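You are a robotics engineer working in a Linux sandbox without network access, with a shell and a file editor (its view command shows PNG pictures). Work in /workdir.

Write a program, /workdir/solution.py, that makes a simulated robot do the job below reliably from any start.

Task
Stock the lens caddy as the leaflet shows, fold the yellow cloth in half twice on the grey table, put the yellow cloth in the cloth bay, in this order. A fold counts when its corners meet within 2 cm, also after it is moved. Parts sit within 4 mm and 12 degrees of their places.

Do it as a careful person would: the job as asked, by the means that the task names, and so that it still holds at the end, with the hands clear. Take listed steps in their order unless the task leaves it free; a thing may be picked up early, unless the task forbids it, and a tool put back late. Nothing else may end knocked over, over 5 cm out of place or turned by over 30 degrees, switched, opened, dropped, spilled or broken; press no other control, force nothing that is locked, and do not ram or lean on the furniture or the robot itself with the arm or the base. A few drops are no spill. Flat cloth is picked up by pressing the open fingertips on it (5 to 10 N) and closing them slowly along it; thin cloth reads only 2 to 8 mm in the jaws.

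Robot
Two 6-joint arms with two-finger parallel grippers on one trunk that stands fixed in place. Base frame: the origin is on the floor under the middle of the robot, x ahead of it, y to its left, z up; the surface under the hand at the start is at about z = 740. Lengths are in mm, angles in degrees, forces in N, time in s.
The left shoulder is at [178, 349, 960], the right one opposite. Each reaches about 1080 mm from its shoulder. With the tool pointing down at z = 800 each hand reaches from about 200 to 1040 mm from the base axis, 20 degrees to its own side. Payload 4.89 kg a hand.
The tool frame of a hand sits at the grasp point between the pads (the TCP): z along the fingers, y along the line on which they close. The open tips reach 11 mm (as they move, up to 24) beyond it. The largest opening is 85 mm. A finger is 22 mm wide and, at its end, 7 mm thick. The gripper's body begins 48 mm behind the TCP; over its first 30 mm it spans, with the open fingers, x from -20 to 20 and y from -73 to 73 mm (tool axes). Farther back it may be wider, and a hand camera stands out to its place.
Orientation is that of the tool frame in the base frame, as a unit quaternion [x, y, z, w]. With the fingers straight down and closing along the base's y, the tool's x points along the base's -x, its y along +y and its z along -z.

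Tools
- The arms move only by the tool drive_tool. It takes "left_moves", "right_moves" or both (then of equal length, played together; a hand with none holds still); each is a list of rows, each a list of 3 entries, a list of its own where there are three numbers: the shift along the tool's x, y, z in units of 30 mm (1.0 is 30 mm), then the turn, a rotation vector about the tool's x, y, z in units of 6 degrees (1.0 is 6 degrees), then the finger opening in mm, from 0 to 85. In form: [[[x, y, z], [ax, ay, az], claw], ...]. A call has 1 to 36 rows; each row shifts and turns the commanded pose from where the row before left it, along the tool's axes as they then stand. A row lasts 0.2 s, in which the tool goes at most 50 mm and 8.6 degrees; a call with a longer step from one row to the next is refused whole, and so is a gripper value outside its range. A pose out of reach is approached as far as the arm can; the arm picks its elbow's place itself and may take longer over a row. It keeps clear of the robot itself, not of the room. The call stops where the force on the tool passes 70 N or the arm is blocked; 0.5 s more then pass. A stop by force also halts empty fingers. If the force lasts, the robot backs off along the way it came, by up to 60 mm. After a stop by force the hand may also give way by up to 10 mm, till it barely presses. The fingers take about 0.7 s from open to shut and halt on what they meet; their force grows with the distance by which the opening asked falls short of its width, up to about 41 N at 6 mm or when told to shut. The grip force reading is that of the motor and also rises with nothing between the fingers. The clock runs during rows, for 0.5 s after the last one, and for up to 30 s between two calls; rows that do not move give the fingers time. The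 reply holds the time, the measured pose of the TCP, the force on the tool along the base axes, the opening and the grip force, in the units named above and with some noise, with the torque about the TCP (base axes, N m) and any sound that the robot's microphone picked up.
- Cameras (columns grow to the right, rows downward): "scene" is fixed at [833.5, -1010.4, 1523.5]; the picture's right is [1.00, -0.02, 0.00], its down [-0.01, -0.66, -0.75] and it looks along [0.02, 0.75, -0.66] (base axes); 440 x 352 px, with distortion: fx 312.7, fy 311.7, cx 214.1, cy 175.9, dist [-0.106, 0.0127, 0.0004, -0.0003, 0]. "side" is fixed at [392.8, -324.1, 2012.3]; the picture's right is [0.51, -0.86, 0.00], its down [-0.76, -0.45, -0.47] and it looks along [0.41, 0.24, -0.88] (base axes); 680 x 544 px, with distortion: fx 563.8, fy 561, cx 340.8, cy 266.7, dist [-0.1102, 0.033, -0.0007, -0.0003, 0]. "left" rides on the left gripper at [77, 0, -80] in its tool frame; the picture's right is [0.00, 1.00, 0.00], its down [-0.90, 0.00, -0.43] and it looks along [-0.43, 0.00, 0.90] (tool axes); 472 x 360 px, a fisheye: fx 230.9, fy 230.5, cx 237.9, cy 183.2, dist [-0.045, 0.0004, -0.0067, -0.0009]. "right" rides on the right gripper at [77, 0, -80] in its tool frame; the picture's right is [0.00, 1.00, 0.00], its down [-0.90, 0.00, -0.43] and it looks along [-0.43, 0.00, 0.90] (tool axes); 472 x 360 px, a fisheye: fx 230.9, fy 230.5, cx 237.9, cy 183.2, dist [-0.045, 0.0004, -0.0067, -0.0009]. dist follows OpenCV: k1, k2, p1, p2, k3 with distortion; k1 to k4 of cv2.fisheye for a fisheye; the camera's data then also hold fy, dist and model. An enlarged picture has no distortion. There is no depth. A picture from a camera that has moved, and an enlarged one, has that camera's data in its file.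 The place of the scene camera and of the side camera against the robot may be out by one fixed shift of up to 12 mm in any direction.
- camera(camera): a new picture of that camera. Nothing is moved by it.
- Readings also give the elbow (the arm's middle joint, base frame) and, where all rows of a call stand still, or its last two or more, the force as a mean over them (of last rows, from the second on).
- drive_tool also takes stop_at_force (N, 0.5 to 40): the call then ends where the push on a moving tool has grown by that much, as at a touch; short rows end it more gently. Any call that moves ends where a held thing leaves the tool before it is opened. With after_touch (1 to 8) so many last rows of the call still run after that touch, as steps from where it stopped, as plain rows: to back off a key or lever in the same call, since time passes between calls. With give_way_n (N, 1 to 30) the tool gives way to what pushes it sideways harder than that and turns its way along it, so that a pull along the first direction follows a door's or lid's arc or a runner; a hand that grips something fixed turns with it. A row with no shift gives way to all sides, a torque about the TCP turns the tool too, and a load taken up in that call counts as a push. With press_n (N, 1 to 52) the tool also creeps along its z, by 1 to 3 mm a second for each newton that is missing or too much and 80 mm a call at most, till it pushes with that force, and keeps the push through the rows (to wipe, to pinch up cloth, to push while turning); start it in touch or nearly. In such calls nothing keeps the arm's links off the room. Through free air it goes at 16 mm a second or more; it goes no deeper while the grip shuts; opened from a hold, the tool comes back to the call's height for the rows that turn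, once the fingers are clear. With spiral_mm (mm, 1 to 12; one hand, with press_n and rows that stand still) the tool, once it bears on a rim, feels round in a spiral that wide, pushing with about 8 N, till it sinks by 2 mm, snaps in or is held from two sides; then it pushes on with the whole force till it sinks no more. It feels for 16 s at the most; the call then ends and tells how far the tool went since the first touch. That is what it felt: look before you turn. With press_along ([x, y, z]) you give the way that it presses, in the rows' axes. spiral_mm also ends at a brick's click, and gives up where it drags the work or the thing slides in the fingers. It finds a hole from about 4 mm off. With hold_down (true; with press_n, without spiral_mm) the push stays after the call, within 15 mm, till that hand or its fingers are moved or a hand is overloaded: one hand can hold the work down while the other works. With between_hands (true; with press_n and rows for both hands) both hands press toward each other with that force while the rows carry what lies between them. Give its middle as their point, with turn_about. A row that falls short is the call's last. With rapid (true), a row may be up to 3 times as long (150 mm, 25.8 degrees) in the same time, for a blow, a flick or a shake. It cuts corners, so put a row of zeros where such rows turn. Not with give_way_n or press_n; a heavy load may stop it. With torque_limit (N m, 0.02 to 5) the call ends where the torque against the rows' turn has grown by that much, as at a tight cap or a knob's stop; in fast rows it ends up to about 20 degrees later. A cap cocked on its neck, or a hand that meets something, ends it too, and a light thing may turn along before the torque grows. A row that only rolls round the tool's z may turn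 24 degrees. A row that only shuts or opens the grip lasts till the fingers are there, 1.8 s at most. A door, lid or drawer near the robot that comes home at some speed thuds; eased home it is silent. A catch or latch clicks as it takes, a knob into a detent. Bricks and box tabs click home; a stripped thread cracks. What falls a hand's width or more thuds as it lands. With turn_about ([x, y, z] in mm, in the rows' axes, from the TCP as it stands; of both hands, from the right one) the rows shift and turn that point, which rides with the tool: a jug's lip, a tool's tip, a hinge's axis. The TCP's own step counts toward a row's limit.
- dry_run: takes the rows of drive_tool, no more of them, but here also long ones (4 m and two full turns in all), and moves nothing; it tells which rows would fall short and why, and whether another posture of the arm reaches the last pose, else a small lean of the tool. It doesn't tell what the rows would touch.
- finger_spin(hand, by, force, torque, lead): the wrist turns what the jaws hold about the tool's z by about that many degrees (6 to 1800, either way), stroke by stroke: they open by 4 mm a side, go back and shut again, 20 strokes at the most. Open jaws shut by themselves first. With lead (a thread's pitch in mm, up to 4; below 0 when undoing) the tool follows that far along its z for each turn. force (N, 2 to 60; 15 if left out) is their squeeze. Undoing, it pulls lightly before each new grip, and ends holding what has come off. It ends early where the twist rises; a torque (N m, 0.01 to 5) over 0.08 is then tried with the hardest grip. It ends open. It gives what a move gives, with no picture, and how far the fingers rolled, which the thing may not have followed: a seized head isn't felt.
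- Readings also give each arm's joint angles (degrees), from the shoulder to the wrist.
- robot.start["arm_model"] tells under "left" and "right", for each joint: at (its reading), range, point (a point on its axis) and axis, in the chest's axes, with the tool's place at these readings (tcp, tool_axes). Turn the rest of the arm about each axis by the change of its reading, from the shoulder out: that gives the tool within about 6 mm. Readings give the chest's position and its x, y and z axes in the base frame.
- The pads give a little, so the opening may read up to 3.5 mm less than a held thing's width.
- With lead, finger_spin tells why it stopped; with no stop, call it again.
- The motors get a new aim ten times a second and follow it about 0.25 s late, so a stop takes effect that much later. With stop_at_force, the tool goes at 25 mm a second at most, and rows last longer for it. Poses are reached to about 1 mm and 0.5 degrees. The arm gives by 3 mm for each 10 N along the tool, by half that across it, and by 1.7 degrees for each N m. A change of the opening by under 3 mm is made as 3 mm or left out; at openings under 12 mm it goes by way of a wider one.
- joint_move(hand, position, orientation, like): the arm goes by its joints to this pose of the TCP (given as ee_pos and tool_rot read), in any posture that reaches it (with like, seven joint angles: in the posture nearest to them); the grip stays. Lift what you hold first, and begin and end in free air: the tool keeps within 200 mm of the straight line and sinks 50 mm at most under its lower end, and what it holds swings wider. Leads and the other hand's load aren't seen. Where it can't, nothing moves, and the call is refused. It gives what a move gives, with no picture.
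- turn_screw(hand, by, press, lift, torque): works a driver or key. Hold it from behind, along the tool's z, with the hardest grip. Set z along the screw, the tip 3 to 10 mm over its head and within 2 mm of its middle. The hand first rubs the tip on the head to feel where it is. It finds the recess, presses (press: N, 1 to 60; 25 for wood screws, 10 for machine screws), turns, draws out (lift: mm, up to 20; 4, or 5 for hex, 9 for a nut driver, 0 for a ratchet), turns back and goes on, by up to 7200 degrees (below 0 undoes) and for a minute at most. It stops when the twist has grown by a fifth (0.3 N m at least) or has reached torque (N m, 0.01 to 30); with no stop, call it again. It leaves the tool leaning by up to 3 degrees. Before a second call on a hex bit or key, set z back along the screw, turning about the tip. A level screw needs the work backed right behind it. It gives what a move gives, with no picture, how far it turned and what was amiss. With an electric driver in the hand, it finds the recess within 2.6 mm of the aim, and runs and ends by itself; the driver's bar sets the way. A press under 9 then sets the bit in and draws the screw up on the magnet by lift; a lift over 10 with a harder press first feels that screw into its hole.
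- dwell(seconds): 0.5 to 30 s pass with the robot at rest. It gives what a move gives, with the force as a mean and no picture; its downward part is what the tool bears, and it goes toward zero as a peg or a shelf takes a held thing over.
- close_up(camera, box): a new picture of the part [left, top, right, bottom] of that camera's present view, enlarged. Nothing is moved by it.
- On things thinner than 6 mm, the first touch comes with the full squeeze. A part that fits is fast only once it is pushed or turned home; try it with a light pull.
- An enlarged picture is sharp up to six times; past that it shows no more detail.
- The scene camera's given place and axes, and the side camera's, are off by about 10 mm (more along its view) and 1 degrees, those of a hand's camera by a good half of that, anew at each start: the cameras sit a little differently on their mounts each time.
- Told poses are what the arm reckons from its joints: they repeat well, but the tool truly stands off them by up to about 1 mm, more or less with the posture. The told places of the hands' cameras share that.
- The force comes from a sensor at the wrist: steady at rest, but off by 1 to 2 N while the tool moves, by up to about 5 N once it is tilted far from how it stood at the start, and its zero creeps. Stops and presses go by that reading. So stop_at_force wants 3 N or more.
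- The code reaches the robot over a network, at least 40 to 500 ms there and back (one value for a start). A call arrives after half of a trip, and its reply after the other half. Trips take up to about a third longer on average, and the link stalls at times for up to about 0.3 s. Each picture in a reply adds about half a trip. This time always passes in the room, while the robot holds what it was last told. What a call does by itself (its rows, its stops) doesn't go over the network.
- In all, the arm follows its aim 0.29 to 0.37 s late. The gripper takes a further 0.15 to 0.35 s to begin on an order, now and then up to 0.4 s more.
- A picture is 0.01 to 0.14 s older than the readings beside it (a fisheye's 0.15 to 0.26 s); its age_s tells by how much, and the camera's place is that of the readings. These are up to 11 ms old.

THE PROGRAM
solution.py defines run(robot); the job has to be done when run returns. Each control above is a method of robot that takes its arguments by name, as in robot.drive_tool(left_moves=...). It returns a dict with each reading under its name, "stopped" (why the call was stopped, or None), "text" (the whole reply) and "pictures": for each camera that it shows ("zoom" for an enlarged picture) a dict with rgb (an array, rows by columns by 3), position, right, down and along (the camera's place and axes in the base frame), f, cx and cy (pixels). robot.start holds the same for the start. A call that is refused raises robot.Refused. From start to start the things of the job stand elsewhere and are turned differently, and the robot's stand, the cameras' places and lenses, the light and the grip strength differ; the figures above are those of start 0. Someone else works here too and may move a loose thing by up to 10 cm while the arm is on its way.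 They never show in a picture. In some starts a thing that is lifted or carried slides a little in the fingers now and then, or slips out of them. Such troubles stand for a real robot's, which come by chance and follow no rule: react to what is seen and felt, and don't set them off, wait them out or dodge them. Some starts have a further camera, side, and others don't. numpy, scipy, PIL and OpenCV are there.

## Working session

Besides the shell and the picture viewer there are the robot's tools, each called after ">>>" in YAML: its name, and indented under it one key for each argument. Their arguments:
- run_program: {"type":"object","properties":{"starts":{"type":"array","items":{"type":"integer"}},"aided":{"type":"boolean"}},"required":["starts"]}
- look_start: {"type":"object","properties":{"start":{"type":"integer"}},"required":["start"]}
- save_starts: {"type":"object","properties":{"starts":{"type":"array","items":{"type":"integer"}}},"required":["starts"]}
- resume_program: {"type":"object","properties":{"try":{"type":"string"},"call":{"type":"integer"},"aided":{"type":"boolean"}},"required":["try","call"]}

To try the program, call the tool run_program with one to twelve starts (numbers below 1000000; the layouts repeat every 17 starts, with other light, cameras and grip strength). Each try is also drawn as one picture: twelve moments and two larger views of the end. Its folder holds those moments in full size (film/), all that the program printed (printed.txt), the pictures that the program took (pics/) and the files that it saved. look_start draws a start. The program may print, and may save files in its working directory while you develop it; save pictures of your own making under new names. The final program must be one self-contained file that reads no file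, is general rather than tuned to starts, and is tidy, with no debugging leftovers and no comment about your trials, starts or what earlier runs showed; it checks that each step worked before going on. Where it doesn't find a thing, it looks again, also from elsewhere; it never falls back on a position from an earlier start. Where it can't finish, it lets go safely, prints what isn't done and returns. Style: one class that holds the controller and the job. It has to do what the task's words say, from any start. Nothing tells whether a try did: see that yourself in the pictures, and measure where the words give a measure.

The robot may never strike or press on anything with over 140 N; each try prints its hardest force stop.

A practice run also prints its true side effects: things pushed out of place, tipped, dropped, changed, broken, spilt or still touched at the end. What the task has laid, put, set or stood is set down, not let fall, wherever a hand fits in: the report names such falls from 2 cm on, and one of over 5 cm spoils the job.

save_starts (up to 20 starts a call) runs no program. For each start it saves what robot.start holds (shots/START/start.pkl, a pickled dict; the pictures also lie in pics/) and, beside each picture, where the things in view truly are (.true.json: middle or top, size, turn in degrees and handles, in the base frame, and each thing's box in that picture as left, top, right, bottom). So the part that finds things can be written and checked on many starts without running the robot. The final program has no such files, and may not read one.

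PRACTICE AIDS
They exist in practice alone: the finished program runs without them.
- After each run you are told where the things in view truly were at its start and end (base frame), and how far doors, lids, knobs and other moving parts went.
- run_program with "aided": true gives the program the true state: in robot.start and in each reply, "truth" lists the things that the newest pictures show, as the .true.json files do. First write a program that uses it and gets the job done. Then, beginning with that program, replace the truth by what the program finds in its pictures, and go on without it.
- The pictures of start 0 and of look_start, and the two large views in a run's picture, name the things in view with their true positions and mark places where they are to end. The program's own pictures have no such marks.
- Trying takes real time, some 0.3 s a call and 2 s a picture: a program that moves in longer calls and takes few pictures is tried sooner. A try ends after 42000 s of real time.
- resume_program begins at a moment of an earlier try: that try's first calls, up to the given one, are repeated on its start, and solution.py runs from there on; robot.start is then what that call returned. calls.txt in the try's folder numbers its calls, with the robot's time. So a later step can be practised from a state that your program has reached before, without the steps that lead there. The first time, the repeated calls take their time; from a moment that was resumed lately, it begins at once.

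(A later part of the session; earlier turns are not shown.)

```bash
cd /workdir && cat src/55_arms* src/60_cloth_see* src/65_cloth_hands*
```

```text
    # -------------------------------------------------------- both arms at once

    def limbs(self, hand, pose):
        """Balls, as x, y, z and radius, that fill a hand and its arm at a pose."""
        rotation = self.attitude(pose)
        along = rotation.apply(UP)
        wrist = pose[:3] - WRIST_BACK * along
        aside = self.turn(self.bearing(hand, wrist)).apply([0.0, 1.0, 0.0])
        link = wrist - WRIST_AHEAD * self.unit(np.cross(along, aside))
        forearm = link + SIDE[hand] * WRIST_ASIDE * aside
        back = self.shoulder[hand] - forearm
        rise = self.unit(np.cross(aside, back)) * np.sqrt(max(0.0, ARM_SPAN ** 2 - back @ back))
        elbow, inboard = forearm + 0.47 * back + 0.5 * rise, -SIDE[hand] * WRIST_ASIDE * aside
        balls = [np.c_[pose[:3] + rotation.apply(HAND_BALLS[:, :3]), HAND_BALLS[:, 3]]]
        for start, end, radius in ((wrist + 60 * along, wrist - 15 * along, 58), (link, forearm, 58),
                                   (forearm, elbow, 52), (elbow, elbow + inboard, 66),
                                   (elbow + inboard, self.shoulder[hand] + inboard, 60)):
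            balls.append(np.c_[np.linspace(start, end, 7), np.full(7, radius)])
        return np.vstack(balls)

    @staticmethod
    def apart(some, others):
        """The least distance between two sets of balls."""
        distances = np.linalg.norm(some[:, None, :3] - others[:, :3], axis=-1)
        return (distances - some[:, None, 3] - others[:, 3]).min(initial=1000.0)

    def tips_at(self, place, yaw, pitch=0.0, roll=0.0):
        """The pose that has the shut fingers' tips at a place."""
        pose = np.array([0, 0, 0, yaw, pitch, roll], float)
        pose[:3] = place - self.attitude(pose).apply(self.tip_length(0) * UP)
        return pose

    def tips(self, hand):
        pose = self.pose(hand)
        return pose[:3] + self.attitude(pose).apply(self.tip_length(0) * UP)

    def allowed(self, hand, options, rises):
        """Of the options, each a cost and a pose, those that clear the room at these rises; the cheapest first."""
        for cost, pose in sorted(options, key=lambda option: option[0]):
            if all(self.fits(hand, self.raised(pose, rise), 5, PINCH) for rise in rises):
                balls = self.limbs(hand, pose)
                if self.apart(balls, self.clutter) > 2 and (balls[2:, 2] - balls[2:, 3]).min() > TABLE_Z:
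                    yield cost, pose, balls

    def easiest(self, options, rises=(0,), gap=ARM_GAP):
        """The least cost at which each hand takes one of its options clear of the other, and the poses."""
        streams = [self.allowed(hand, options[hand], rises) for hand in options]
        found = [[] for _ in options]
        for count in (1, 8, 60):
            found = [some + list(islice(stream, count)) for some, stream in zip(found, streams)]
            for choice in sorted(product(*found), key=lambda choice: sum(option[0] for option in choice)):
                if len(choice) < 2 or self.apart(choice[0][2], choice[1][2]) > gap:
                    return sum(option[0] for option in choice), {hand: one[1] for hand, one in zip(options, choice)}
        return np.inf, None

    # ---------------------------------------------------------- seeing the cloth

    def cloth_mask(self, picture, pixels, least):
        """Which of a grid of pixels show the largest yellow patch; None if it has fewer than so many."""
        yellow = self.sample(self.coloured(picture, "yellow"), pixels) > 0.5
        patches = ndimage.label(ndimage.binary_opening(ndimage.binary_closing(yellow, iterations=2)))[0]
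        sizes = np.bincount(patches.ravel(), minlength=2)[1:]
        if sizes.max() < least:
            return None
        mask = ndimage.binary_fill_holes(patches == 1 + sizes.argmax())
        tone = self.sample(picture["tone"], pixels)
        tint = 1 - tone[..., 2] / np.maximum(tone[..., 0], 0.05)
        mask = (ndimage.binary_erosion(mask, iterations=3)
                | ndimage.binary_dilation(mask, iterations=2) & (tint > 0.62 * np.median(tint[mask])))
        return ndimage.gaussian_filter(mask.astype(float), 1.0) > 0.5

    def trace(self, picture, low, high):
        """The cloth as a picture shows it from above, mapped at 1 mm to the pixel between two places; or None.

        depth is the distance from its outline, positive inside, and rough how much it is creased.
        """
        grid = self.plane(low, high, 1.0, self.ground((low + high) / 2) + 2)
        pixels = self.project(picture, grid)
        tone = self.sample(picture["tone"], pixels)
        mask = self.cloth_mask(picture, pixels, 0.07 * CLOTH ** 2)
        if mask is None:
            return None
        outline = max(cv2.findContours(mask.astype(np.uint8), cv2.RETR_EXTERNAL, cv2.CHAIN_APPROX_NONE)[0], key=len)
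        outline = ndimage.gaussian_filter1d(outline[:, 0, ::-1].astype(float), 1.5, axis=0, mode="wrap")
        run = np.cumsum(np.linalg.norm(outline - np.roll(outline, 1, 0), axis=1))
        outline = np.stack([np.interp(np.arange(0, run[-1], 1.0), run, axis, period=run[-1]) for axis in outline.T], -1)
        depth = ndimage.distance_transform_edt(mask) - ndimage.distance_transform_edt(~mask)
        shade = np.log(tone[..., :2].mean(-1) + 0.05)
        rough = ndimage.gaussian_gradient_magnitude(shade, 2.0) * (depth > 5)
        shown = ndimage.binary_erosion(self.sample(picture["open"], pixels) > 0.99)
        return dict(grid=grid, origin=grid[0, 0, :2], depth=depth, rough=rough, outline=outline + grid[0, 0, :2],
                    middle=grid[mask].mean(0), area=mask.sum() / CLOTH ** 2, whole=shown[depth > -4].all())

    def relief(self, pictures, grid):
        """How high the cloth stands over a grid: the level at which its weave matches in pictures taken side by side."""
        levels = np.arange(-7.5, 50, 1.5)
        layers = [np.dstack([np.log(picture["rgb"][..., :2].mean(-1) + 8), picture["open"] * self.coloured(picture, "yellow")])
                  for picture in pictures]
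        costs = []
        for level in levels:
            weaves, missed = [], 0.0
            for picture, layer in zip(pictures, layers):
                shade, yellow = cv2.split(self.sample(layer, self.project(picture, grid + level * UP)))
                weave = ndimage.gaussian_filter(shade, 1.0) - ndimage.gaussian_filter(shade, (1.0, 3.5))
                weaves.append(weave / np.sqrt(cv2.GaussianBlur(weave ** 2, (0, 0), 3.0) + 1e-6))
                missed += (1 - yellow) / len(pictures)
            costs.append(cv2.GaussianBlur(np.var(weaves, 0) + 0.6 * missed, (0, 0), 4.0))
        best = np.clip(np.argmin(costs, 0), 1, len(levels) - 2)
        below, at, above = np.take_along_axis(np.array(costs), np.array([best - 1, best, best + 1]), 0)
        return levels[best] + 1.5 * np.clip((below - above) / np.maximum(2 * (below + above - 2 * at), 1e-6), -1, 1)

    def mapped(self, cloth, key, points):
        """The values of one of the cloth's maps at these points."""
        return self.sample(cloth[key], (np.asarray(points)[..., :2] - cloth["origin"])[..., ::-1], -300.0)

    def vertices(self, cloth):
        """The outline's corners. Each has its place, angle, two straight sides and how clean a corner it is."""
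        outline = cloth["outline"]
        ahead, behind = (self.unit(np.roll(outline, shift, 0) - outline) for shift in (-22, 22))
        angles = np.degrees(np.arccos(np.clip(np.sum(ahead * behind, -1), -1, 1)))
        angles[self.mapped(cloth, "depth", outline + 11 * (ahead + behind)) < 0] = 180
        found = []
        for index in np.flatnonzero((angles == ndimage.minimum_filter1d(angles, 41, mode="wrap")) & (angles < 145)):
            place, ways, ends = outline[index], [], []
            for way in (1, -1):
                side = np.roll(outline, -index, 0)[::way][4:int(1.1 * CLOTH)]
                ways.append(self.unit(side[30:50].mean(0) - side[:12].mean(0)))
                lengths = [length for length in range(10, len(side), 3)
                           if self.bow(side[:length]) < 2.5 + 0.035 * length]
                ends.append(side[max(lengths, default=10)])
            angle = np.degrees(np.arccos(ways[0] @ ways[1]))
            patch = self.plane((6, 6), (56, 56), 2.0, 0)[..., :2].reshape(-1, 2)
            rough = np.percentile(self.mapped(cloth, "rough", place + patch[patch.sum(1) < 70] @ ways), 95)
            runs = np.linalg.norm(ends - place, axis=1)
            clean = np.exp(-((angle - 90) / 24) ** 2 - (rough / 0.022) ** 2) * min(1.0, runs.min() / 60)
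            found.append(dict(place=place, angle=angle, ways=ways, ends=ends, runs=runs, clean=clean, rough=rough))
        return found

    def bow(self, line):
        """How far a line of points strays from the chord between its ends."""
        along = self.unit(line[-1] - line[0])
        return np.abs((line - line[0]) @ [-along[1], along[0]]).max()

    def see_cloth(self, near):
        """Looks down on the cloth near a place till it is wholly in view; returns its map, or None."""
        hands = HANDS if self.ground(near) > TABLE_Z else HANDS[::-1]
        for hand, distance in ((hands[0], 370), (hands[0], 370), (hands[0], 450), (hands[1], 450)):
            middle = np.r_[near[:2], self.ground(near) + 2]
            poses = [self.viewpoint(hand, middle + [0, aside, 0], distance, 0) for aside in (0, 60, -60)]
            if any(pose is None for pose in poses):
                continue
            self.park(OTHER[hand])
            self.opening[hand] = 85.0
            self.travel(hand, poses[0], rest=2)
            cloth = self.trace(self.look(hand), middle - 280, middle + 280)
            if cloth is not None and cloth["whole"]:
                low, high = cloth["outline"].min(0) - 20, cloth["outline"].max(0) + 20
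                bounds = np.c_[cloth["outline"], np.full(len(cloth["outline"]), middle[2])][::10, None] + 25 * AROUND
                pictures = [self.look(hand, bounds)]
                for pose in poses[1:]:
                    self.go(hand, pose, rest=3)
                    pictures.append(self.look(hand, bounds))
                cloth = self.trace(pictures[0], low, high)
                self.keep("cloth", dict(p=pictures, t=self.truth("yellow cloth"), low=low, high=high, tag=self.dev_tag))
            if cloth is not None and cloth["whole"]:
                return dict(cloth, height=self.relief(pictures, cloth["grid"]))
            near = near if cloth is None else cloth["middle"]
        return None

    def leeway(self, points):
        """How far these points lie inside the free part of the table."""
        return self.sample(self.free, (points[..., :2] - self.table[0] + 200)[..., ::-1] / 4, -200.0)

    def map_room(self, taken, heights):
        """Maps the free part of the table and fills what stands on it with balls."""
        grid = self.plane(self.table[0] - 200, self.table[1] + 200, 4.0, TABLE_Z)
        local = self.caddy[1].inv().apply(grid.reshape(-1, 3) - self.caddy[0]).reshape(grid.shape)
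        caddy = (np.abs(local[..., :2]) - CADDY_HALF).max(-1)
        on = ((grid[..., :2] > self.table[0]) & (grid[..., :2] < self.table[1])).all(-1)
        free = on & (caddy > 0) & ~taken(grid)
        self.free = 4 * (ndimage.distance_transform_edt(free) - ndimage.distance_transform_edt(~free))
        walls = grid[(np.abs(caddy + 2) < 2)][::3] + (CADDY_TOP - 5) * UP
        balls = [np.c_[walls, np.full(len(walls), 5.0)]]
        for name, (foot, rotation) in self.parts.items():
            radius = PARTS[name]["hole"][2]
            axis = np.linspace(radius, self.height(name) - radius / 2, 5)[:, None] * rotation.apply(UP)
            balls.append(np.c_[foot + axis, np.full(5, radius + 2)])
        coarse = grid[::6, ::6]
        places = coarse[taken(coarse)]
        for share in (0.3, 0.65, 1.0):
            balls.append(np.c_[places + (share * heights(places) - 14)[:, None] * UP, np.full(len(places), 18.0)])
        self.clutter = np.vstack(balls)

    # -------------------------------------------------------- handling the cloth

    def pinch_options(self, place, yaw, opening, cost=0.0):
        """Costs and poses at which the open fingertips stand on both sides of a place, at any pitch."""
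        options = []
        for pitch in range(-40, 41, 8):
            pose = np.array([0, 0, 0, yaw, pitch, 0], float)
            touch = [np.clip(pitch / 2, -7, 7), 0, self.tip_length(opening) + 1.5]
            pose[:3] = np.r_[place[:2], TABLE_Z] - self.attitude(pose).apply(touch)
            options.append((cost + abs(pitch) / 6 + pitch ** 2 / 150, pose))
        return options

    def ridge_options(self, hand, place, inward, opening):
        """Pinches that raise a ridge along a way into the cloth, with the camera outside it if that can be."""
        yaws = self.wrap(self.heading(inward) + np.array([0, 180]), self.bearing(hand, place))
        return [option for yaw, cost in zip(yaws, (0, 12)) for option in self.pinch_options(place, yaw, opening, cost)]

    def corner_options(self, hand, cloth, place, inward):
        """Pinches, at every yaw, as near to a place on the outline as can be; best with their ridge along a way inward.

        Both fingertips have to stand on the cloth unless it is bunched up between them.
        """
        spots = self.plane(place - 70, place + 70, 2.0, 0).reshape(-1, 3)
        spots = spots[self.mapped(cloth, "depth", spots) > 7]
        bunched = self.mapped(cloth, "height", spots) > 9
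        costs = np.linalg.norm(spots[:, :2] - place, axis=1) / 2
        costs += 0.7 * np.maximum(0, 14 - self.mapped(cloth, "depth", spots))
        options = []
        for askew in range(-180, 180, 15) if len(spots) else ():
            yaw = self.wrap(self.heading(inward) + askew, self.bearing(hand, place))
            pads = self.turn(yaw).apply([[0, PINCH / 2 + 3, 0], [0, -PINCH / 2 - 3, 0]])
            short = np.maximum(0, 7 - self.mapped(cloth, "depth", spots[:, None] + pads).min(1))
            total = costs + np.where(short < 3.5, 0.7 * short, np.where(bunched, 6.0, 100.0))
            cost = total.min() + 9 * np.sin(np.radians(askew)) ** 2 + abs(askew) / 30
            options += self.pinch_options(spots[total.argmin()], yaw, PINCH, cost) if total.min() < 100 else []
        return options

    def unshifted(self, hand, cloth):
        """Whether a hand's camera shows the cloth where it was mapped."""
        picture = self.look(hand)
        grid = self.plane(self.tips(hand) - 90, self.tips(hand) + 90, 3.0, TABLE_Z + 3)
        yellow, shown = self.share([picture], [self.coloured(picture, "yellow")], grid)
        depth = self.mapped(cloth, "depth", grid)
        blur = np.percentile(cloth["height"][cloth["depth"] > 5], 95)
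        inside, outside = (shown > 0) & (depth > 8 + blur / 2), (shown > 0) & (depth < -12 - 1.5 * blur)
        wrong = np.sum(inside & (yellow < 0.5)) + np.sum(outside & (yellow > 0.5))
        self.note("unshifted", hand, wrong, inside.sum(), picture=picture if wrong > 20 else None)
        return wrong < 40 + 0.12 * inside.sum()

    def outside(self, hand, pose, middle, rise):
        """The pose raised, and drawn away from the middle between the hands as far as there is room."""
        away = np.r_[(pose[:2] - middle[:2]) / max(50.0, np.linalg.norm(pose[:2] - middle[:2])), 0, 0, 0, 0]
        options = [(-by, self.raised(pose, rise) + by * away) for by in (40, 20)]
        return next(self.allowed(hand, options, (0,)), (0, self.raised(pose, rise)))[1]

    def pinch(self, cloth, poses, heading, opening, anchor=None):
        """Pinches the cloth up with one hand or both, to draw it off along a heading; tells whether they hold it.

        While the jaws shut, the fingertips on the side of the anchor, a place, stand still.
        """
        across = self.turn(heading).apply([0, 1, 0])
        middle = np.mean([pose[:3] for pose in poses.values()], 0)
        self.opening.update({hand: opening for hand in poses})
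        if not (self.assemble({hand: self.outside(hand, pose, middle, HOVER) for hand, pose in poses.items()})
                and self.sweep_to({hand: [self.raised(pose, 45)] for hand, pose in poses.items()}, step=25.0, rest=2)
                and all(self.unshifted(hand, cloth) for hand in poses)):
            return False
        self.move({hand: [self.raised(pose, 20)] for hand, pose in poses.items()}, step=15.0)
        self.move({hand: [self.raised(pose, 2)] for hand, pose in poses.items()}, step=5.0, stop_at_force=5)
        self.facing = heading
        for hand, pose in poses.items():
            inward = 0 * UP if anchor is None else self.unit(np.r_[anchor[:2] - self.tips(hand)[:2], 0])
            self.pinched[hand] = dict(side=np.sign((pose[:3] - middle) @ across), twist=pose[3] - heading, pitch=pose[4],
                                      slide=self.turn(-pose[3]).apply(inward) * [0, 1, 0])
        self.gather(np.r_[opening, opening, np.arange(opening - 5, 0, -5), 0, 0, 0], 7)
        self.note("pinched", *[x for hand in poses for x in (hand, self.pose(hand), self.pose(hand)[:3] - poses[hand][:3], self.width(hand))])
        self.move({hand: [self.raised(self.pose(hand), 15)] for hand in poses}, step=8.0)
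        return self.holds_cloth()

    def gather(self, openings, press):
        """Takes the jaws through these openings with their tips pressed on the cloth, each hand along its slide."""
        rows = {}
        for hand, grip in self.pinched.items():
            pose = self.pose(hand)
            way = self.attitude(pose).inv().apply(self.turn(pose[3]).apply(grip["slide"]))
            changes = np.diff(openings, prepend=self.opening[hand])
            rows[hand] = [[(-way * change / 60).tolist(), [0, 0, 0], float(opening)]
                          for opening, change in zip(openings, changes)]
            self.opening[hand] = float(openings[-1])
        self.drive(rows, press_n=press)

    def holds_cloth(self):
        return all(self.width(hand) > 0.6 for hand in self.pinched)

    def sweep_to(self, ways, **options):
        """Moves the hands together; tells whether they got there."""
        stopped = self.move(ways, **options)
        short = max(np.linalg.norm(self.pose(hand)[:3] - way[-1][:3]) for hand, way in ways.items())
        if short > 10: self.note("SHORT", short, *[x for hand, way in ways.items() for x in (self.pose(hand), way[-1])], self.now["text"][:200])
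        return not stopped and short < 10

    def hold(self):
        """The middle between the pinching fingertips, and their span."""
        tips = np.array([self.tips(hand) for hand in self.pinched])
        return tips.mean(0), np.linalg.norm(tips[0] - tips[-1])

    def stance(self, middle, heading, span):
        """The cost and the poses, leaning as little as they may, of holding the cloth in this way."""
        options = {}
        for hand, grip in self.pinched.items():
            place = middle + self.turn(heading).apply([0, grip["side"] * span / 2, 0])
            wanted = heading + grip["twist"]
            yaw = np.clip(wanted, *(self.bearing(hand, place) + np.array([-145, 145])))
            options[hand] = [(np.hypot(pitch - grip["pitch"], 1.5 * roll) / 3 + abs(wanted - yaw),
                              self.tips_at(place, yaw, pitch, roll))
                             for pitch, roll in LEANS if not roll or place[2] > TABLE_Z + 35]
        return self.easiest(options)

    def bring(self, *stations, **options):
        """Carries the pinched cloth through stations of middle, heading and span; tells whether it got there."""
        middle, span = self.hold()
        last, ways = np.r_[middle, self.facing, span], []
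        for station in (np.r_[station] for station in stations):
            count = 1 + int(max(abs(station[3] - last[3]) / 25, np.linalg.norm(station[:3] - last[:3]) / 170))
            ways += [self.stance(at[:3], *at[3:])[1] for at in np.linspace(last, station, count + 1)[1:]]
            last = station
        if None in ways:
            self.note("NO STANCE", stations)
            return False
        self.facing = last[3]
        return self.sweep_to({hand: [way[hand] for way in ways] for hand in self.pinched}, **options) and self.holds_cloth()

    def stretch(self, most):
        """Draws the hands apart till the cloth between them is taut, and eases off a little."""
        middle, span = self.hold()
        poses = self.stance(middle, self.facing, most)[1]
        if poses is not None:
            self.move({hand: [pose] for hand, pose in poses.items()}, step=2.5, stop_at_force=3.5)
        middle, span = self.hold()
        self.note("stretched", span, self.now["left_force"], self.now["right_force"], self.width("left"), self.width("right"))
        return self.holds_cloth() and self.bring((middle, self.facing, span - 8), step=10.0, rest=2)

    def plan_lay(self, footprint, path, ends, headings):
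        """The stations along which the hanging cloth is laid on a free part of the table, or None.

        The footprint and the path, as steps ahead and up, are given from where the hands' middle
        ends, with x along their heading. It ends at one of the ends; headings rates each heading.
        """
        plans, span = [], self.hold()[1]
        for heading, awkward in headings.items():
            turn = self.turn(heading)
            room = self.leeway(ends[:, None] + turn.apply(footprint)).min(1)
            reach = np.linalg.norm(ends + turn.apply(footprint.mean(0)) - WORKPLACE, axis=1)
            costs = 2 * np.maximum(0, 25 - room) + reach / 10 + awkward
            plans += [(costs[index], ends[index], heading) for index in np.argsort(costs)[:1 + 10 // len(headings)]]
        best = np.inf, None
        for cost, end, heading in sorted(plans, key=lambda plan: plan[0])[:10]:
            way = self.turn(heading).apply([1, 0, 0])
            stations = [(end + ahead * way + up * UP, heading, span) for ahead, up in path]
            if cost < best[0]:
                cost += sum(self.stance(*station)[0] for station in (*stations[:2], stations[-1])) / 3
                best = min(best, (cost, stations), key=lambda plan: plan[0])
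        self.note("lay plan", best[0], best[1] and best[1][-1])
        return best[1]

    def lay(self, depth, half_width, awkward):
        """Lays the cloth, which hangs this deep, out by drawing it along the table; tells whether that went as planned."""
        footprint = self.footprint((25, half_width), (-235, max(half_width, 85)), (-depth - DRAG, 20))
        path = [(-depth - DRAG, depth + 15), (-DRAG - 20, 35), (0, self.dev_low)]
        ends = self.plane(self.table[0], self.table[1], 12.0, TABLE_Z).reshape(-1, 3)
        headings = {heading: awkward(heading) for heading in self.wrap(np.arange(0, 360, 15), self.facing)}
        stations = self.plan_lay(footprint, path, ends, headings)
        return (stations is not None and self.bring(stations[0], step=30.0, rest=6)
                and self.bring(*stations[1:], step=22.0, rest=2))

    def lay_over_edge(self, length, half_width):
        """Lets the cloth hang down before the table and draws it in over the edge, which opens its hems.

        Tells whether that went as planned.
        """
        reach = length + 25
        footprint = self.footprint((20, half_width), (-length, half_width))
        path = [(-reach - 70, length + 40), (-reach - 55, 40), (-reach, 26), (-45, 22), (0, self.dev_low)]
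        ends = self.plane(self.table[0] + [reach, 0], [self.table[0][0] + reach + 1, self.table[1][1]], 20.0, TABLE_Z)[0]
        stations = self.plan_lay(footprint, path, ends, {self.wrap(0.0, self.facing): 0})
        return (stations is not None and self.bring(stations[0], step=30.0, rest=3)
                and self.bring(*stations[1:], step=22.0, rest=2))

    def turn_round(self):
        """Takes the other side of a cloth that hangs evenly from its fold as the one that faces ahead."""
        self.facing += 180
        for grip in self.pinched.values():
            grip.update(side=-grip["side"], twist=grip["twist"] - 180)

    def unpinch(self, smooth):
        """Sets the pinched cloth down, lowering it first if it still hangs, and lifts the hands off it.

        To smooth it, the fingertips press on it while they part, and come off it gently, as it is stretched then.
        Returns the place near which it lies.
        """
        (middle, span), hands = self.hold(), list(self.pinched)
        if middle[2] > self.ground(middle) + 30:
            places = self.plane(self.table[0], self.table[1], 20.0, TABLE_Z).reshape(-1, 3)
            place = places[np.argmax(np.minimum(self.leeway(places), 150) - np.linalg.norm(places - WORKPLACE, axis=1) / 5)]
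            self.note("LOWERING", middle, place)
            self.bring((np.r_[place[:2], max(middle[2], TRAVEL_Z)], self.facing, span), step=25.0)
            self.bring((place + 18 * UP, self.facing, span), step=25.0)
        middle = self.hold()[0]
        if smooth:
            self.move({hand: [self.raised(self.pose(hand), TABLE_Z + 4 - self.tips(hand)[2])] for hand in hands},
                      step=5.0, stop_at_force=4)
            self.cl("touch")
            self.gather(np.r_[0, 0, 0, np.linspace(12, PINCH + 15, 9), PINCH + 15, PINCH + 15], 6)
            self.move({hand: [self.raised(self.pose(hand), 4)] for hand in hands}, step=0.6)
        else:
            self.jaws({hand: 30.0 for hand in hands}, 5)
        self.cl("opened")
        self.pinched = {}
        self.move({hand: [self.raised(self.pose(hand), 40)] for hand in hands}, step=10.0)
        self.move({hand: [self.outside(hand, self.pose(hand), middle, HOVER - 40)] for hand in hands}, step=25.0)
        return middle
```

```bash
cd /workdir && cat src/70_spread* src/75_fold* src/dev.py
```

```text
    # ------------------------------------------------------- spreading the cloth

    @staticmethod
    def footprint(*corners):
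        """Points all over a shape that is symmetric about the x axis, from the corners of one half."""
        return np.array([[x, share * y, 0] for first, second in zip(corners, corners[1:])
                         for x, y in np.linspace(first, second, 6) for share in np.linspace(-1, 1, 7)])

    def holds_on(self, cloth, released):
        """Places by which the cloth could be taken up, one or two each, and how much they promise; the best first."""
        corners = self.vertices(cloth)
        for corner in corners:
            corner["trust"] = self.dev_trust(cloth, corner)
            corner["used"] = any(np.linalg.norm(place[:2] - corner["place"]) < 60 for place in released)
        holds = [(0.12 + 0.3 * corner["trust"] - abs(corner["angle"] - 70) / 600 - 0.3 * corner["used"], [corner["place"]])
                 for corner in corners]
        ends = [(corner, dict(place=end, trust=0.0, clean=0.0, used=False)) for corner in corners for end in corner["ends"]]
        for one, other in [*combinations(corners, 2), *ends]:
            span = np.linalg.norm(one["place"] - other["place"])
            straight = np.abs(self.mapped(cloth, "depth", np.linspace(one["place"], other["place"], 20))).max() < 16
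            value = 0.2 * (one["trust"] + other["trust"]) + 0.15 * (one["clean"] + other["clean"])
            value += 0.25 * min(1.0, span / (CLOTH - 15)) - 0.6 * (one["used"] and other["used"])
            if span < 1.14 * CLOTH:
                value += 0.3 * one["trust"] * other["trust"] + 0.12 * straight
            if span > 135:
                holds.append((value, [one["place"], other["place"]]))
        self.note("corners", *[(c["place"].round().tolist(), int(c["angle"]), round(float(c["clean"]), 1), round(float(c["trust"]), 1)) for c in corners])
        return sorted(((value + self.chance.normal(0, 0.04), places) for value, places in holds), key=lambda hold: -hold[0])

    def plan_hold(self, cloth, places):
        """The cost of pinching these places, the poses, and the heading behind which the cloth trails."""
        middle = np.mean(places, 0)
        way = self.unit(middle - cloth["middle"][:2])
        if len(places) == 1:
            choices = [{"right": places[0]}, {"left": places[0]}]
        else:
            line = self.unit(places[0] - places[1])
            way = way - (way @ line) * line
            choices = [dict(zip(HANDS, order)) for order in (places, places[::-1])
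                       if (order[0] - order[1]) @ [0, 1] > -0.3 * np.linalg.norm(order[0] - order[1])]
        plans = []
        for choice in choices:
            options = {hand: self.corner_options(hand, cloth, place, -way) for hand, place in choice.items()}
            cost, poses = self.easiest(options, (0, HOVER), ARM_GAP + PINCH / 2)
            if len(choice) > 1:
                cost += abs(self.wrap(self.heading(choice["left"] - choice["right"]) - 100)) / 4
                cost += 40 * (self.wrap(self.heading(choice["left"] - choice["right"]) - self.heading(way)) < 0)
            plans.append((cost + 30 * ("right" not in choice), poses, self.heading(way)))
        return min(plans, key=lambda plan: plan[0])

    def off_line(self, heading, wanted):
        """How far the line from the right hand to the left would be from a wanted one, at this heading."""
        return abs(heading + self.wrap(90 * self.pinched["left"]["side"] + self.facing, 90) - self.facing - wanted)

    def shake_out(self, cloth, released):
        """Takes the cloth up by its best corners and lays it out anew.

        Returns the place near which it then lies, and those at which the fingers have left it.
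        """
        best, poses = -np.inf, None
        for value, places in self.holds_on(cloth, released):
            if value > best + 0.02:
                cost, *plan = self.plan_hold(cloth, places)
                self.note("hold", value, cost, *[place.round() for place in places])
                if value - cost / 400 > best:
                    best, (poses, heading), anchor = value - cost / 400, plan, np.mean(places, 0)
        if poses is None:
            raise self.Unfinished("the cloth lies out of reach")
        laid = False
        if self.pinch(cloth, poses, heading, PINCH, anchor if len(poses) > 1 else None):
            middle, span = self.hold()
            self.cl("taken")
            over = np.r_[(middle[:2] + cloth["middle"][:2]) / 2, TABLE_Z + 1.2 * CLOTH]
            if len(poses) == 1:
                laid = (self.bring((over, heading, 0), step=30.0)
                        and self.lay(1.3 * CLOTH, 20, lambda heading: abs(self.wrap(heading + 90)) / 3))
            else:
                square = min(heading + np.arange(-180, 181, 5), key=lambda heading: self.off_line(heading, 90))
                laid = (self.bring((over - 100 * UP, heading, span), (over, square, span), step=30.0, rest=3)
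                        and self.stretch(1.36 * CLOTH) and self.dev_hang()
                        and self.dev_lay())
        if not self.pinched:
            return cloth["middle"], []
        self.note("laid", laid, *[self.width(hand) for hand in self.pinched])
        released = [self.tips(hand) for hand in self.pinched]
        return self.unpinch(True) - self.turn(self.facing).apply([120 * laid, 0, 0]), released

    def rectangle(self, cloth):
        """The middle and the half sides, as vectors, of the least rectangle round the cloth; the short side first."""
        corners = cv2.boxPoints(cv2.minAreaRect(cloth["outline"].astype(np.float32))).astype(float)
        return corners.mean(0), *sorted([(corners[1] - corners[0]) / 2, (corners[2] - corners[1]) / 2], key=np.linalg.norm)

    def quadrangle(self, cloth):
        """The cloth's four outermost points in turn, beginning with the ends of a long side."""
        _, short, long = (self.unit(way) for way in self.rectangle(cloth))
        reach = cloth["outline"] @ np.array([short - long, short + long, long - short, -long - short]).T
        return np.array([cloth["outline"][far > far.max() - 1.5].mean(0) for far in reach.T])

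    def flaw(self, cloth):
        """By how many mm the cloth misses lying flat and square."""
        corners = self.quadrangle(cloth)
        sides = np.linalg.norm(corners - np.roll(corners, 1, 0), axis=1)
        diagonals = np.linalg.norm(corners[:2] - corners[2:], axis=1)
        bows = np.abs(self.mapped(cloth, "depth", np.linspace(corners, np.roll(corners, 1, 0), 20)))
        self.note("flaw", sides.round(), diagonals.round(), bows.max(0).round(), cloth["area"], np.percentile(cloth["height"][cloth["depth"] > 5], [10, 50, 90, 99]))
        return max(np.abs(sides - CLOTH).max(), np.abs(diagonals - 2 ** 0.5 * CLOTH).max() / 1.4, bows.max())

    # ------------------------------------------------- folding it and stowing it

    def halve(self, cloth, places, opening, half, width):
        """Folds the cloth by lifting it at two places on the line of the fold and laying both halves out together.

        Returns the place near which it then lies, and whether the fold was laid as planned.
        """
        middle, depth = np.mean(places, 0), half - opening / 2
        plans = [self.easiest({hand: self.ridge_options(hand, place, middle - place, opening) for hand, place in zip(HANDS, order)},
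                              (0, HOVER, depth + 25))
                 for order in (places, places[::-1]) if self.unit(order[0] - order[1])[1] > -0.3]
        poses = min(plans, key=lambda plan: plan[0])[1]
        self.note("halve", [plan[0] for plan in plans], *(poses or {}).values())
        folded = False
        if poses is not None:
            heading = self.wrap(self.heading(places[0] - places[1]) - 90)
            if self.wrap(self.heading(poses["left"] - poses["right"]) - heading) < 0:
                heading = self.wrap(heading + 180)
            if self.pinch(cloth, poses, heading, opening):
                middle, span = self.hold()
                self.cl("taken")
                folded = (self.bring((np.r_[middle[:2], TABLE_Z + depth + 40], heading, span + self.dev_spread), step=16.0) and self.dev_hang()
                          and self.lay_over_edge(depth + 10, width / 2 + 5))
                self.cl("placed")
        if not self.pinched:
            return cloth["middle"], False
        return self.unpinch(False) - [depth / 2, 0, 0], folded

    def fold_across(self, cloth):
        """Folds the flat cloth in half by the middles of two opposite edges."""
        corners = self.quadrangle(cloth)
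        middles = (corners + np.roll(corners, 1, 0)) / 2
        ends = max(middles[::2], middles[1::2], key=lambda ends: abs(ends[0, 1] - ends[1, 1]))
        line = self.unit(ends[0] - ends[1])
        return self.halve(cloth, [ends[0] - 22 * line, ends[1] + 22 * line], 40.0, CLOTH / 2, CLOTH)

    def fold_again(self, cloth):
        """Folds the strip in half, along the line midway between the corners of its open side, which is the near one."""
        corners = self.quadrangle(cloth)
        near, far = sorted([corners[:2], corners[2:]], key=lambda side: side[:, 0].mean())
        line = self.unit(near[0] - near[1])[::-1] * [1, -1]
        inside = near.mean(0) + np.arange(-30, CLOTH)[:, None] * line * np.sign(line[0])
        inside = inside[self.mapped(cloth, "depth", inside) > 0]
        return self.halve(cloth, [inside[22], inside[-18]], 60.0, np.linalg.norm(near[0] - near[1]) / 2, len(inside))

    def iron(self, cloth, ends, by):
        """Draws the cloth out between two places with the fingertips; by so many mm more than it then keeps."""
        ends = sorted(ends, key=lambda end: -end[1])
        line = self.unit(ends[0] - ends[1])
        places = dict(zip(HANDS, (ends[0] - 28 * line, ends[1] + 28 * line)))
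        options = {hand: [option for askew in range(-90, 91, 30) for option in
                          self.pinch_options(place, self.bearing(hand, place) + askew, 0.0, abs(askew) / 30)]
                   for hand, place in places.items()}
        poses = self.easiest(options, (0, HOVER))[1]
        if poses is None:
            return
        middle = np.mean(ends, 0)
        self.opening.update(left=0.0, right=0.0)
        if not (self.assemble({hand: self.outside(hand, pose, middle, HOVER) for hand, pose in poses.items()})
                and self.sweep_to({hand: [self.raised(pose, 18)] for hand, pose in poses.items()}, step=25.0)):
            return
        self.move({hand: [self.raised(pose, 1)] for hand, pose in poses.items()}, step=5.0, stop_at_force=3)
        out = {hand: SIDE[hand] * np.r_[line, 0, 0, 0, 0] for hand in HANDS}
        self.drive({hand: self.still(hand, 4) for hand in HANDS}, press_n=self.dev_press)
        self.move({hand: [self.pose(hand) + by / 2 * out[hand]] for hand in HANDS}, step=2.5, rest=2, press_n=self.dev_press)
        self.cl("drawn"); self.note("forces", self.now["left_force"], self.now["right_force"])
        self.move({hand: [self.raised(self.pose(hand) - 4 * out[hand], 3)] for hand in HANDS}, step=0.8)
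        self.move({hand: [self.raised(self.pose(hand), HOVER)] for hand in HANDS}, step=20.0)

    def stow(self, cloth, fold_side):
        """Takes the folded cloth by its last fold and lays it into the bay; tells whether it got there."""
        opening = 55.0
        middle, short, long = self.rectangle(cloth)
        out = max(short, -short, long, -long, key=lambda side: self.unit(side) @ fold_side)
        way = self.unit(out)
        place = middle + out - (opening / 2 - 10) * way
        options = [option for ridge in (1, -1) for option in self.ridge_options(WORKER, place, ridge * way[::-1] * [1, -1], opening)]
        poses = self.easiest({WORKER: options}, (0, HOVER))[1]
        stowed = False
        if poses is not None and self.pinch(cloth, poses, self.heading(way), opening, middle):
            self.cl("taken")
            start = np.r_[self.hold()[0][:2], TABLE_Z]
            depth = (start[:2] - middle + out) @ way
            lift = [(start + np.r_[-back * depth * way, up], self.facing, 0) for back, up in ((0.3, 0.7 * depth), (0.5, depth + 120))]
            path = ((0, depth + 116), (0, depth + 14), (30, depth - 10), (0.75 * depth + 5, 0.45 * depth), (depth + 6, 12))
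            plans = []
            for heading in self.wrap(self.heading(self.caddy[1].apply([1, 0, 0])) + np.arange(0, 360, 90), self.facing):
                stations = [(self.in_caddy(BAY_MIDDLE) + self.turn(heading).apply([ahead - 66, 0, up]), heading, 0) for ahead, up in path]
                plans.append((sum(self.stance(*station)[0] for station in stations) / 3 + abs(heading - self.facing) / 20, stations))
            stations = min(plans, key=lambda plan: plan[0])[1]
            self.note("bay plans", [plan[0] for plan in plans], depth)
            stowed = (self.bring(*lift, step=14.0) and self.dev_hang() and self.bring(stations[0], step=25.0, rest=5)
                      and self.bring(*stations[1:], step=10.0, rest=2))
        if self.pinched:
            self.unpinch(False)
        return stowed

    # DEV ONLY
    logf = None
    count = 0
    def note(self, *a, picture=None, shape=None, body=None, image=None, marks=None):
        import time
        if Job.logf is None:
            Job.logf = open("log.txt", "w"); Job.t0 = time.time()
        def f(x):
            if isinstance(x, (float, np.floating)): return "%.2f" % x
            if isinstance(x, np.ndarray): return str(np.round(x.astype(float), 1).tolist()).replace(" ", "")
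            return str(x)
        tag = ""
        if picture is not None or image is not None:
            Job.count += 1; tag = "n%03d" % Job.count
            im = image if image is not None else picture["rgb"].copy()
            im = np.ascontiguousarray(im)
            if shape is not None and body is not None:
                pts, _, _ = shape(picture, body)
                for u in self.project(picture, body[0] + body[1].apply(pts)):
                    if np.abs(u).max() < 5000: cv2.circle(im, (int(u[0] * 16), int(u[1] * 16)), 10, (255, 0, 255), -1, cv2.LINE_AA, 4)
            if marks is not None:
                for u in self.project(picture, np.asarray(marks, float).reshape(-1, 3)):
                    if np.abs(u).max() < 5000: cv2.circle(im, (int(u[0]), int(u[1])), 3, (255, 0, 0), 1)
            cv2.imwrite(tag + "_" + str(a[0]).replace(" ", "_")[:20] + ".jpg", im[..., ::-1], [1, 92])
        print("%5.0f %6.1f c%d" % (time.time() - Job.t0, self.now["time_s"], getattr(self.robot, "calls", 0)), tag, *map(f, a), file=Job.logf, flush=True)
    def keep(self, name, data):
        import pickle
        def slim(x):
            if isinstance(x, dict): return {k: slim(v) for k, v in x.items() if k not in ("tone", "hsv", "open") and not isinstance(k, tuple)}
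            if isinstance(x, (list, tuple)): return [slim(v) for v in x]
            return x
        Job.count += 1
        pickle.dump(slim(data), open("k%03d_%s.pkl" % (Job.count, name), "wb"))
    def truth(self, name):
        return getattr(self.robot, "seen", {}).get(name)


class Counted:
    def __init__(s, r):
        s.r, s.calls, s.start, s.Refused, s.seen = r, 0, r.start, r.Refused, {}
        s.take(r.start)
    def take(s, out):
        for t in out.get("truth") or []: s.seen[t["name"]] = t
    def __getattr__(s, k):
        def call(**kw):
            s.calls += 1; out = getattr(s.r, k)(**kw); s.take(out); return out
        return call



def _cl(s, tag=''):
    c = s.truth('yellow cloth')
    if not c: return None
    q = np.array(c['own_corners'])
    s.note('CL', tag, q.astype(int).tolist(), c['top_z'], c['lies_open'], 'sides', np.linalg.norm(q - np.roll(q, 1, 0), axis=1).round(), 'diag', np.linalg.norm(q[:2] - q[2:], axis=1).round())
    return q
def _shot(s, tag, centre, size=420, cams=('scene', 'side')):
    for cam in cams:
        c = s.robot.start['pictures'].get(cam)
        if c is None: continue
        c = s.mounted(c, np.zeros(6)); u = s.project(c, np.array(centre, float)); k = size / 2 * c['f'] / np.linalg.norm(centre - c['eye'])
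        H, W = c['rgb'].shape[:2]
        try: r = s.robot.close_up(camera=cam, box=[int(max(0, u[0] - k)), int(max(0, u[1] - k)), int(min(W, u[0] + k)), int(min(H, u[1] + k))])
        except s.robot.Refused: continue
        s.note(tag + '_' + cam, image=r['pictures']['zoom']['rgb'])
def _hang(s): s.cl('hang'); s.note('widths', s.width('left'), s.width('right')); s.shot('hang', s.hold()[0] - 100 * UP, 380, ('scene',)); return True
Job.cl, Job.shot, Job.dev_hang, Job.dev_laid = _cl, _shot, _hang, lambda s: s.cl('laid')
def _setup(s):
    tb = s.truth('grey table'); tc = np.array(tb.get('top', tb.get('centre')))[:2]
    s.table = np.array([tc - [242, 585], tc + [242, 585]]); cd = s.truth('lens caddy')
    s.caddy = np.r_[cd['centre'][:2], TABLE_Z], s.turn(cd['yaw'])
    s.parts = {n: (np.r_[s.truth(n)['centre'][:2], TABLE_Z], Rotation.identity()) for n in PARTS if s.truth(n)}
    def taken(g):
        t = (g[..., 0] > tc[0] + 47) & (g[..., 1] < tc[1] - 160) & (g[..., 0] < tc[0] + 242) & (g[..., 1] > tc[1] - 585)
        return t
    s.map_room(taken, lambda p: np.minimum(265, (p[:, 0] - tc[0] - 40) * 1.5))
    g = s.plane(s.table[0] - 200, s.table[1] + 200, 4.0, TABLE_Z)
    for n, (f, _) in s.parts.items(): s.free = np.minimum(s.free, np.linalg.norm(g - f, axis=-1) - PARTS[n]['hole'][2] - 10)
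Job.dev_setup = _setup
def _tq(s): return np.array(s.truth('yellow cloth')['own_corners'], float)
def _shake(s, way, amp, n, rows=1):
    out = {}
    for h in s.pinched:
        d = s.attitude(s.pose(h)).inv().apply(np.array(way, float) * amp) / 30
        row = lambda k: [(k * d / rows).tolist(), [0, 0, 0], 0.0]
        out[h] = [row(.5)] * rows + ([row(-1)] * rows + [row(1)] * rows) * n + [row(-.5)] * rows + [row(0)] * 6
    s.drive(out, rapid=True)
def _flip(s):
    s.facing += 180; s.pinched = {h: (-side, tw - 180, p) for h, (side, tw, p) in s.pinched.items()}
def _view(s, tag):
    c = s.see_cloth(np.array(s.truth('yellow cloth')['centre'])); return c, s.cl('STATE ' + tag)
Job.tq, Job.dev_shake, Job.dev_flip, Job.view = _tq, _shake, _flip, _view
KEEP = 'pinched facing opening mount skews grey table caddy parts stocked free clutter heap'.split()
def _save(s, **more):
    s.now = s.robot.dwell(seconds=0.5)
    import pickle
    pickle.dump({**{k: getattr(s, k) for k in KEEP}, **more}, open('state_%.1f.pkl' % s.now['time_s'], 'wb')); s.note('SAVED')
def _load(s):
    import pickle, glob
    fs = sorted(f for dt in (0, -.1, -.2, -.3, -.4, -.5, -.6, -.7, -.8, -.9, -1.0) for f in glob.glob('/workdir/runs/*_start%d/state_%.1f.pkl' % (s.S, s.robot.t0 + dt)))
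    if not fs: return False
    for k, v in pickle.load(open(fs[-1], 'rb')).items(): setattr(s, k, v)
    s.note('LOADED', fs[-1]); return True
Job.save, Job.load = _save, _load
def _free(s, corners):
    q = s.cl('look'); s.note('free corners', *corners, 'err', *[(q[np.linalg.norm(q[:, :2] - c, axis=1).argmin()] - np.r_[c, 740]) for c in corners])
Job.dev_free = _free
Job.dev_tag = ''
def _trust(s, cloth, corner):
    return float(np.interp(np.linalg.norm(s.tq()[:, :2] - corner['place'], axis=1).min(), [15, 35], [1, 0]))
Job.dev_trust = _trust
def _pairs(s, tag):
    q = s.tq(); d = np.linalg.norm(q[:, None] - q, axis=-1)
    s.note('PAIRS', tag, 'ab %d cd %d | ad %d bc %d | ac %d bd %d' % (d[0, 1], d[2, 3], d[0, 3], d[1, 2], d[0, 2], d[1, 3]))
Job.pairs = _pairs
Job.dev_low, Job.dev_spread, Job.dev_press = 12, 0, 3
def _lay(s):
    if s.pinched['left']['side'] > 0: return s.lay_over_edge(235, s.hold()[1] / 2 + 35)
    return s.lay(CLOTH, s.hold()[1] / 2 + 25, lambda heading: s.off_line(heading, 90) / 3)
Job.dev_lay = _lay
```

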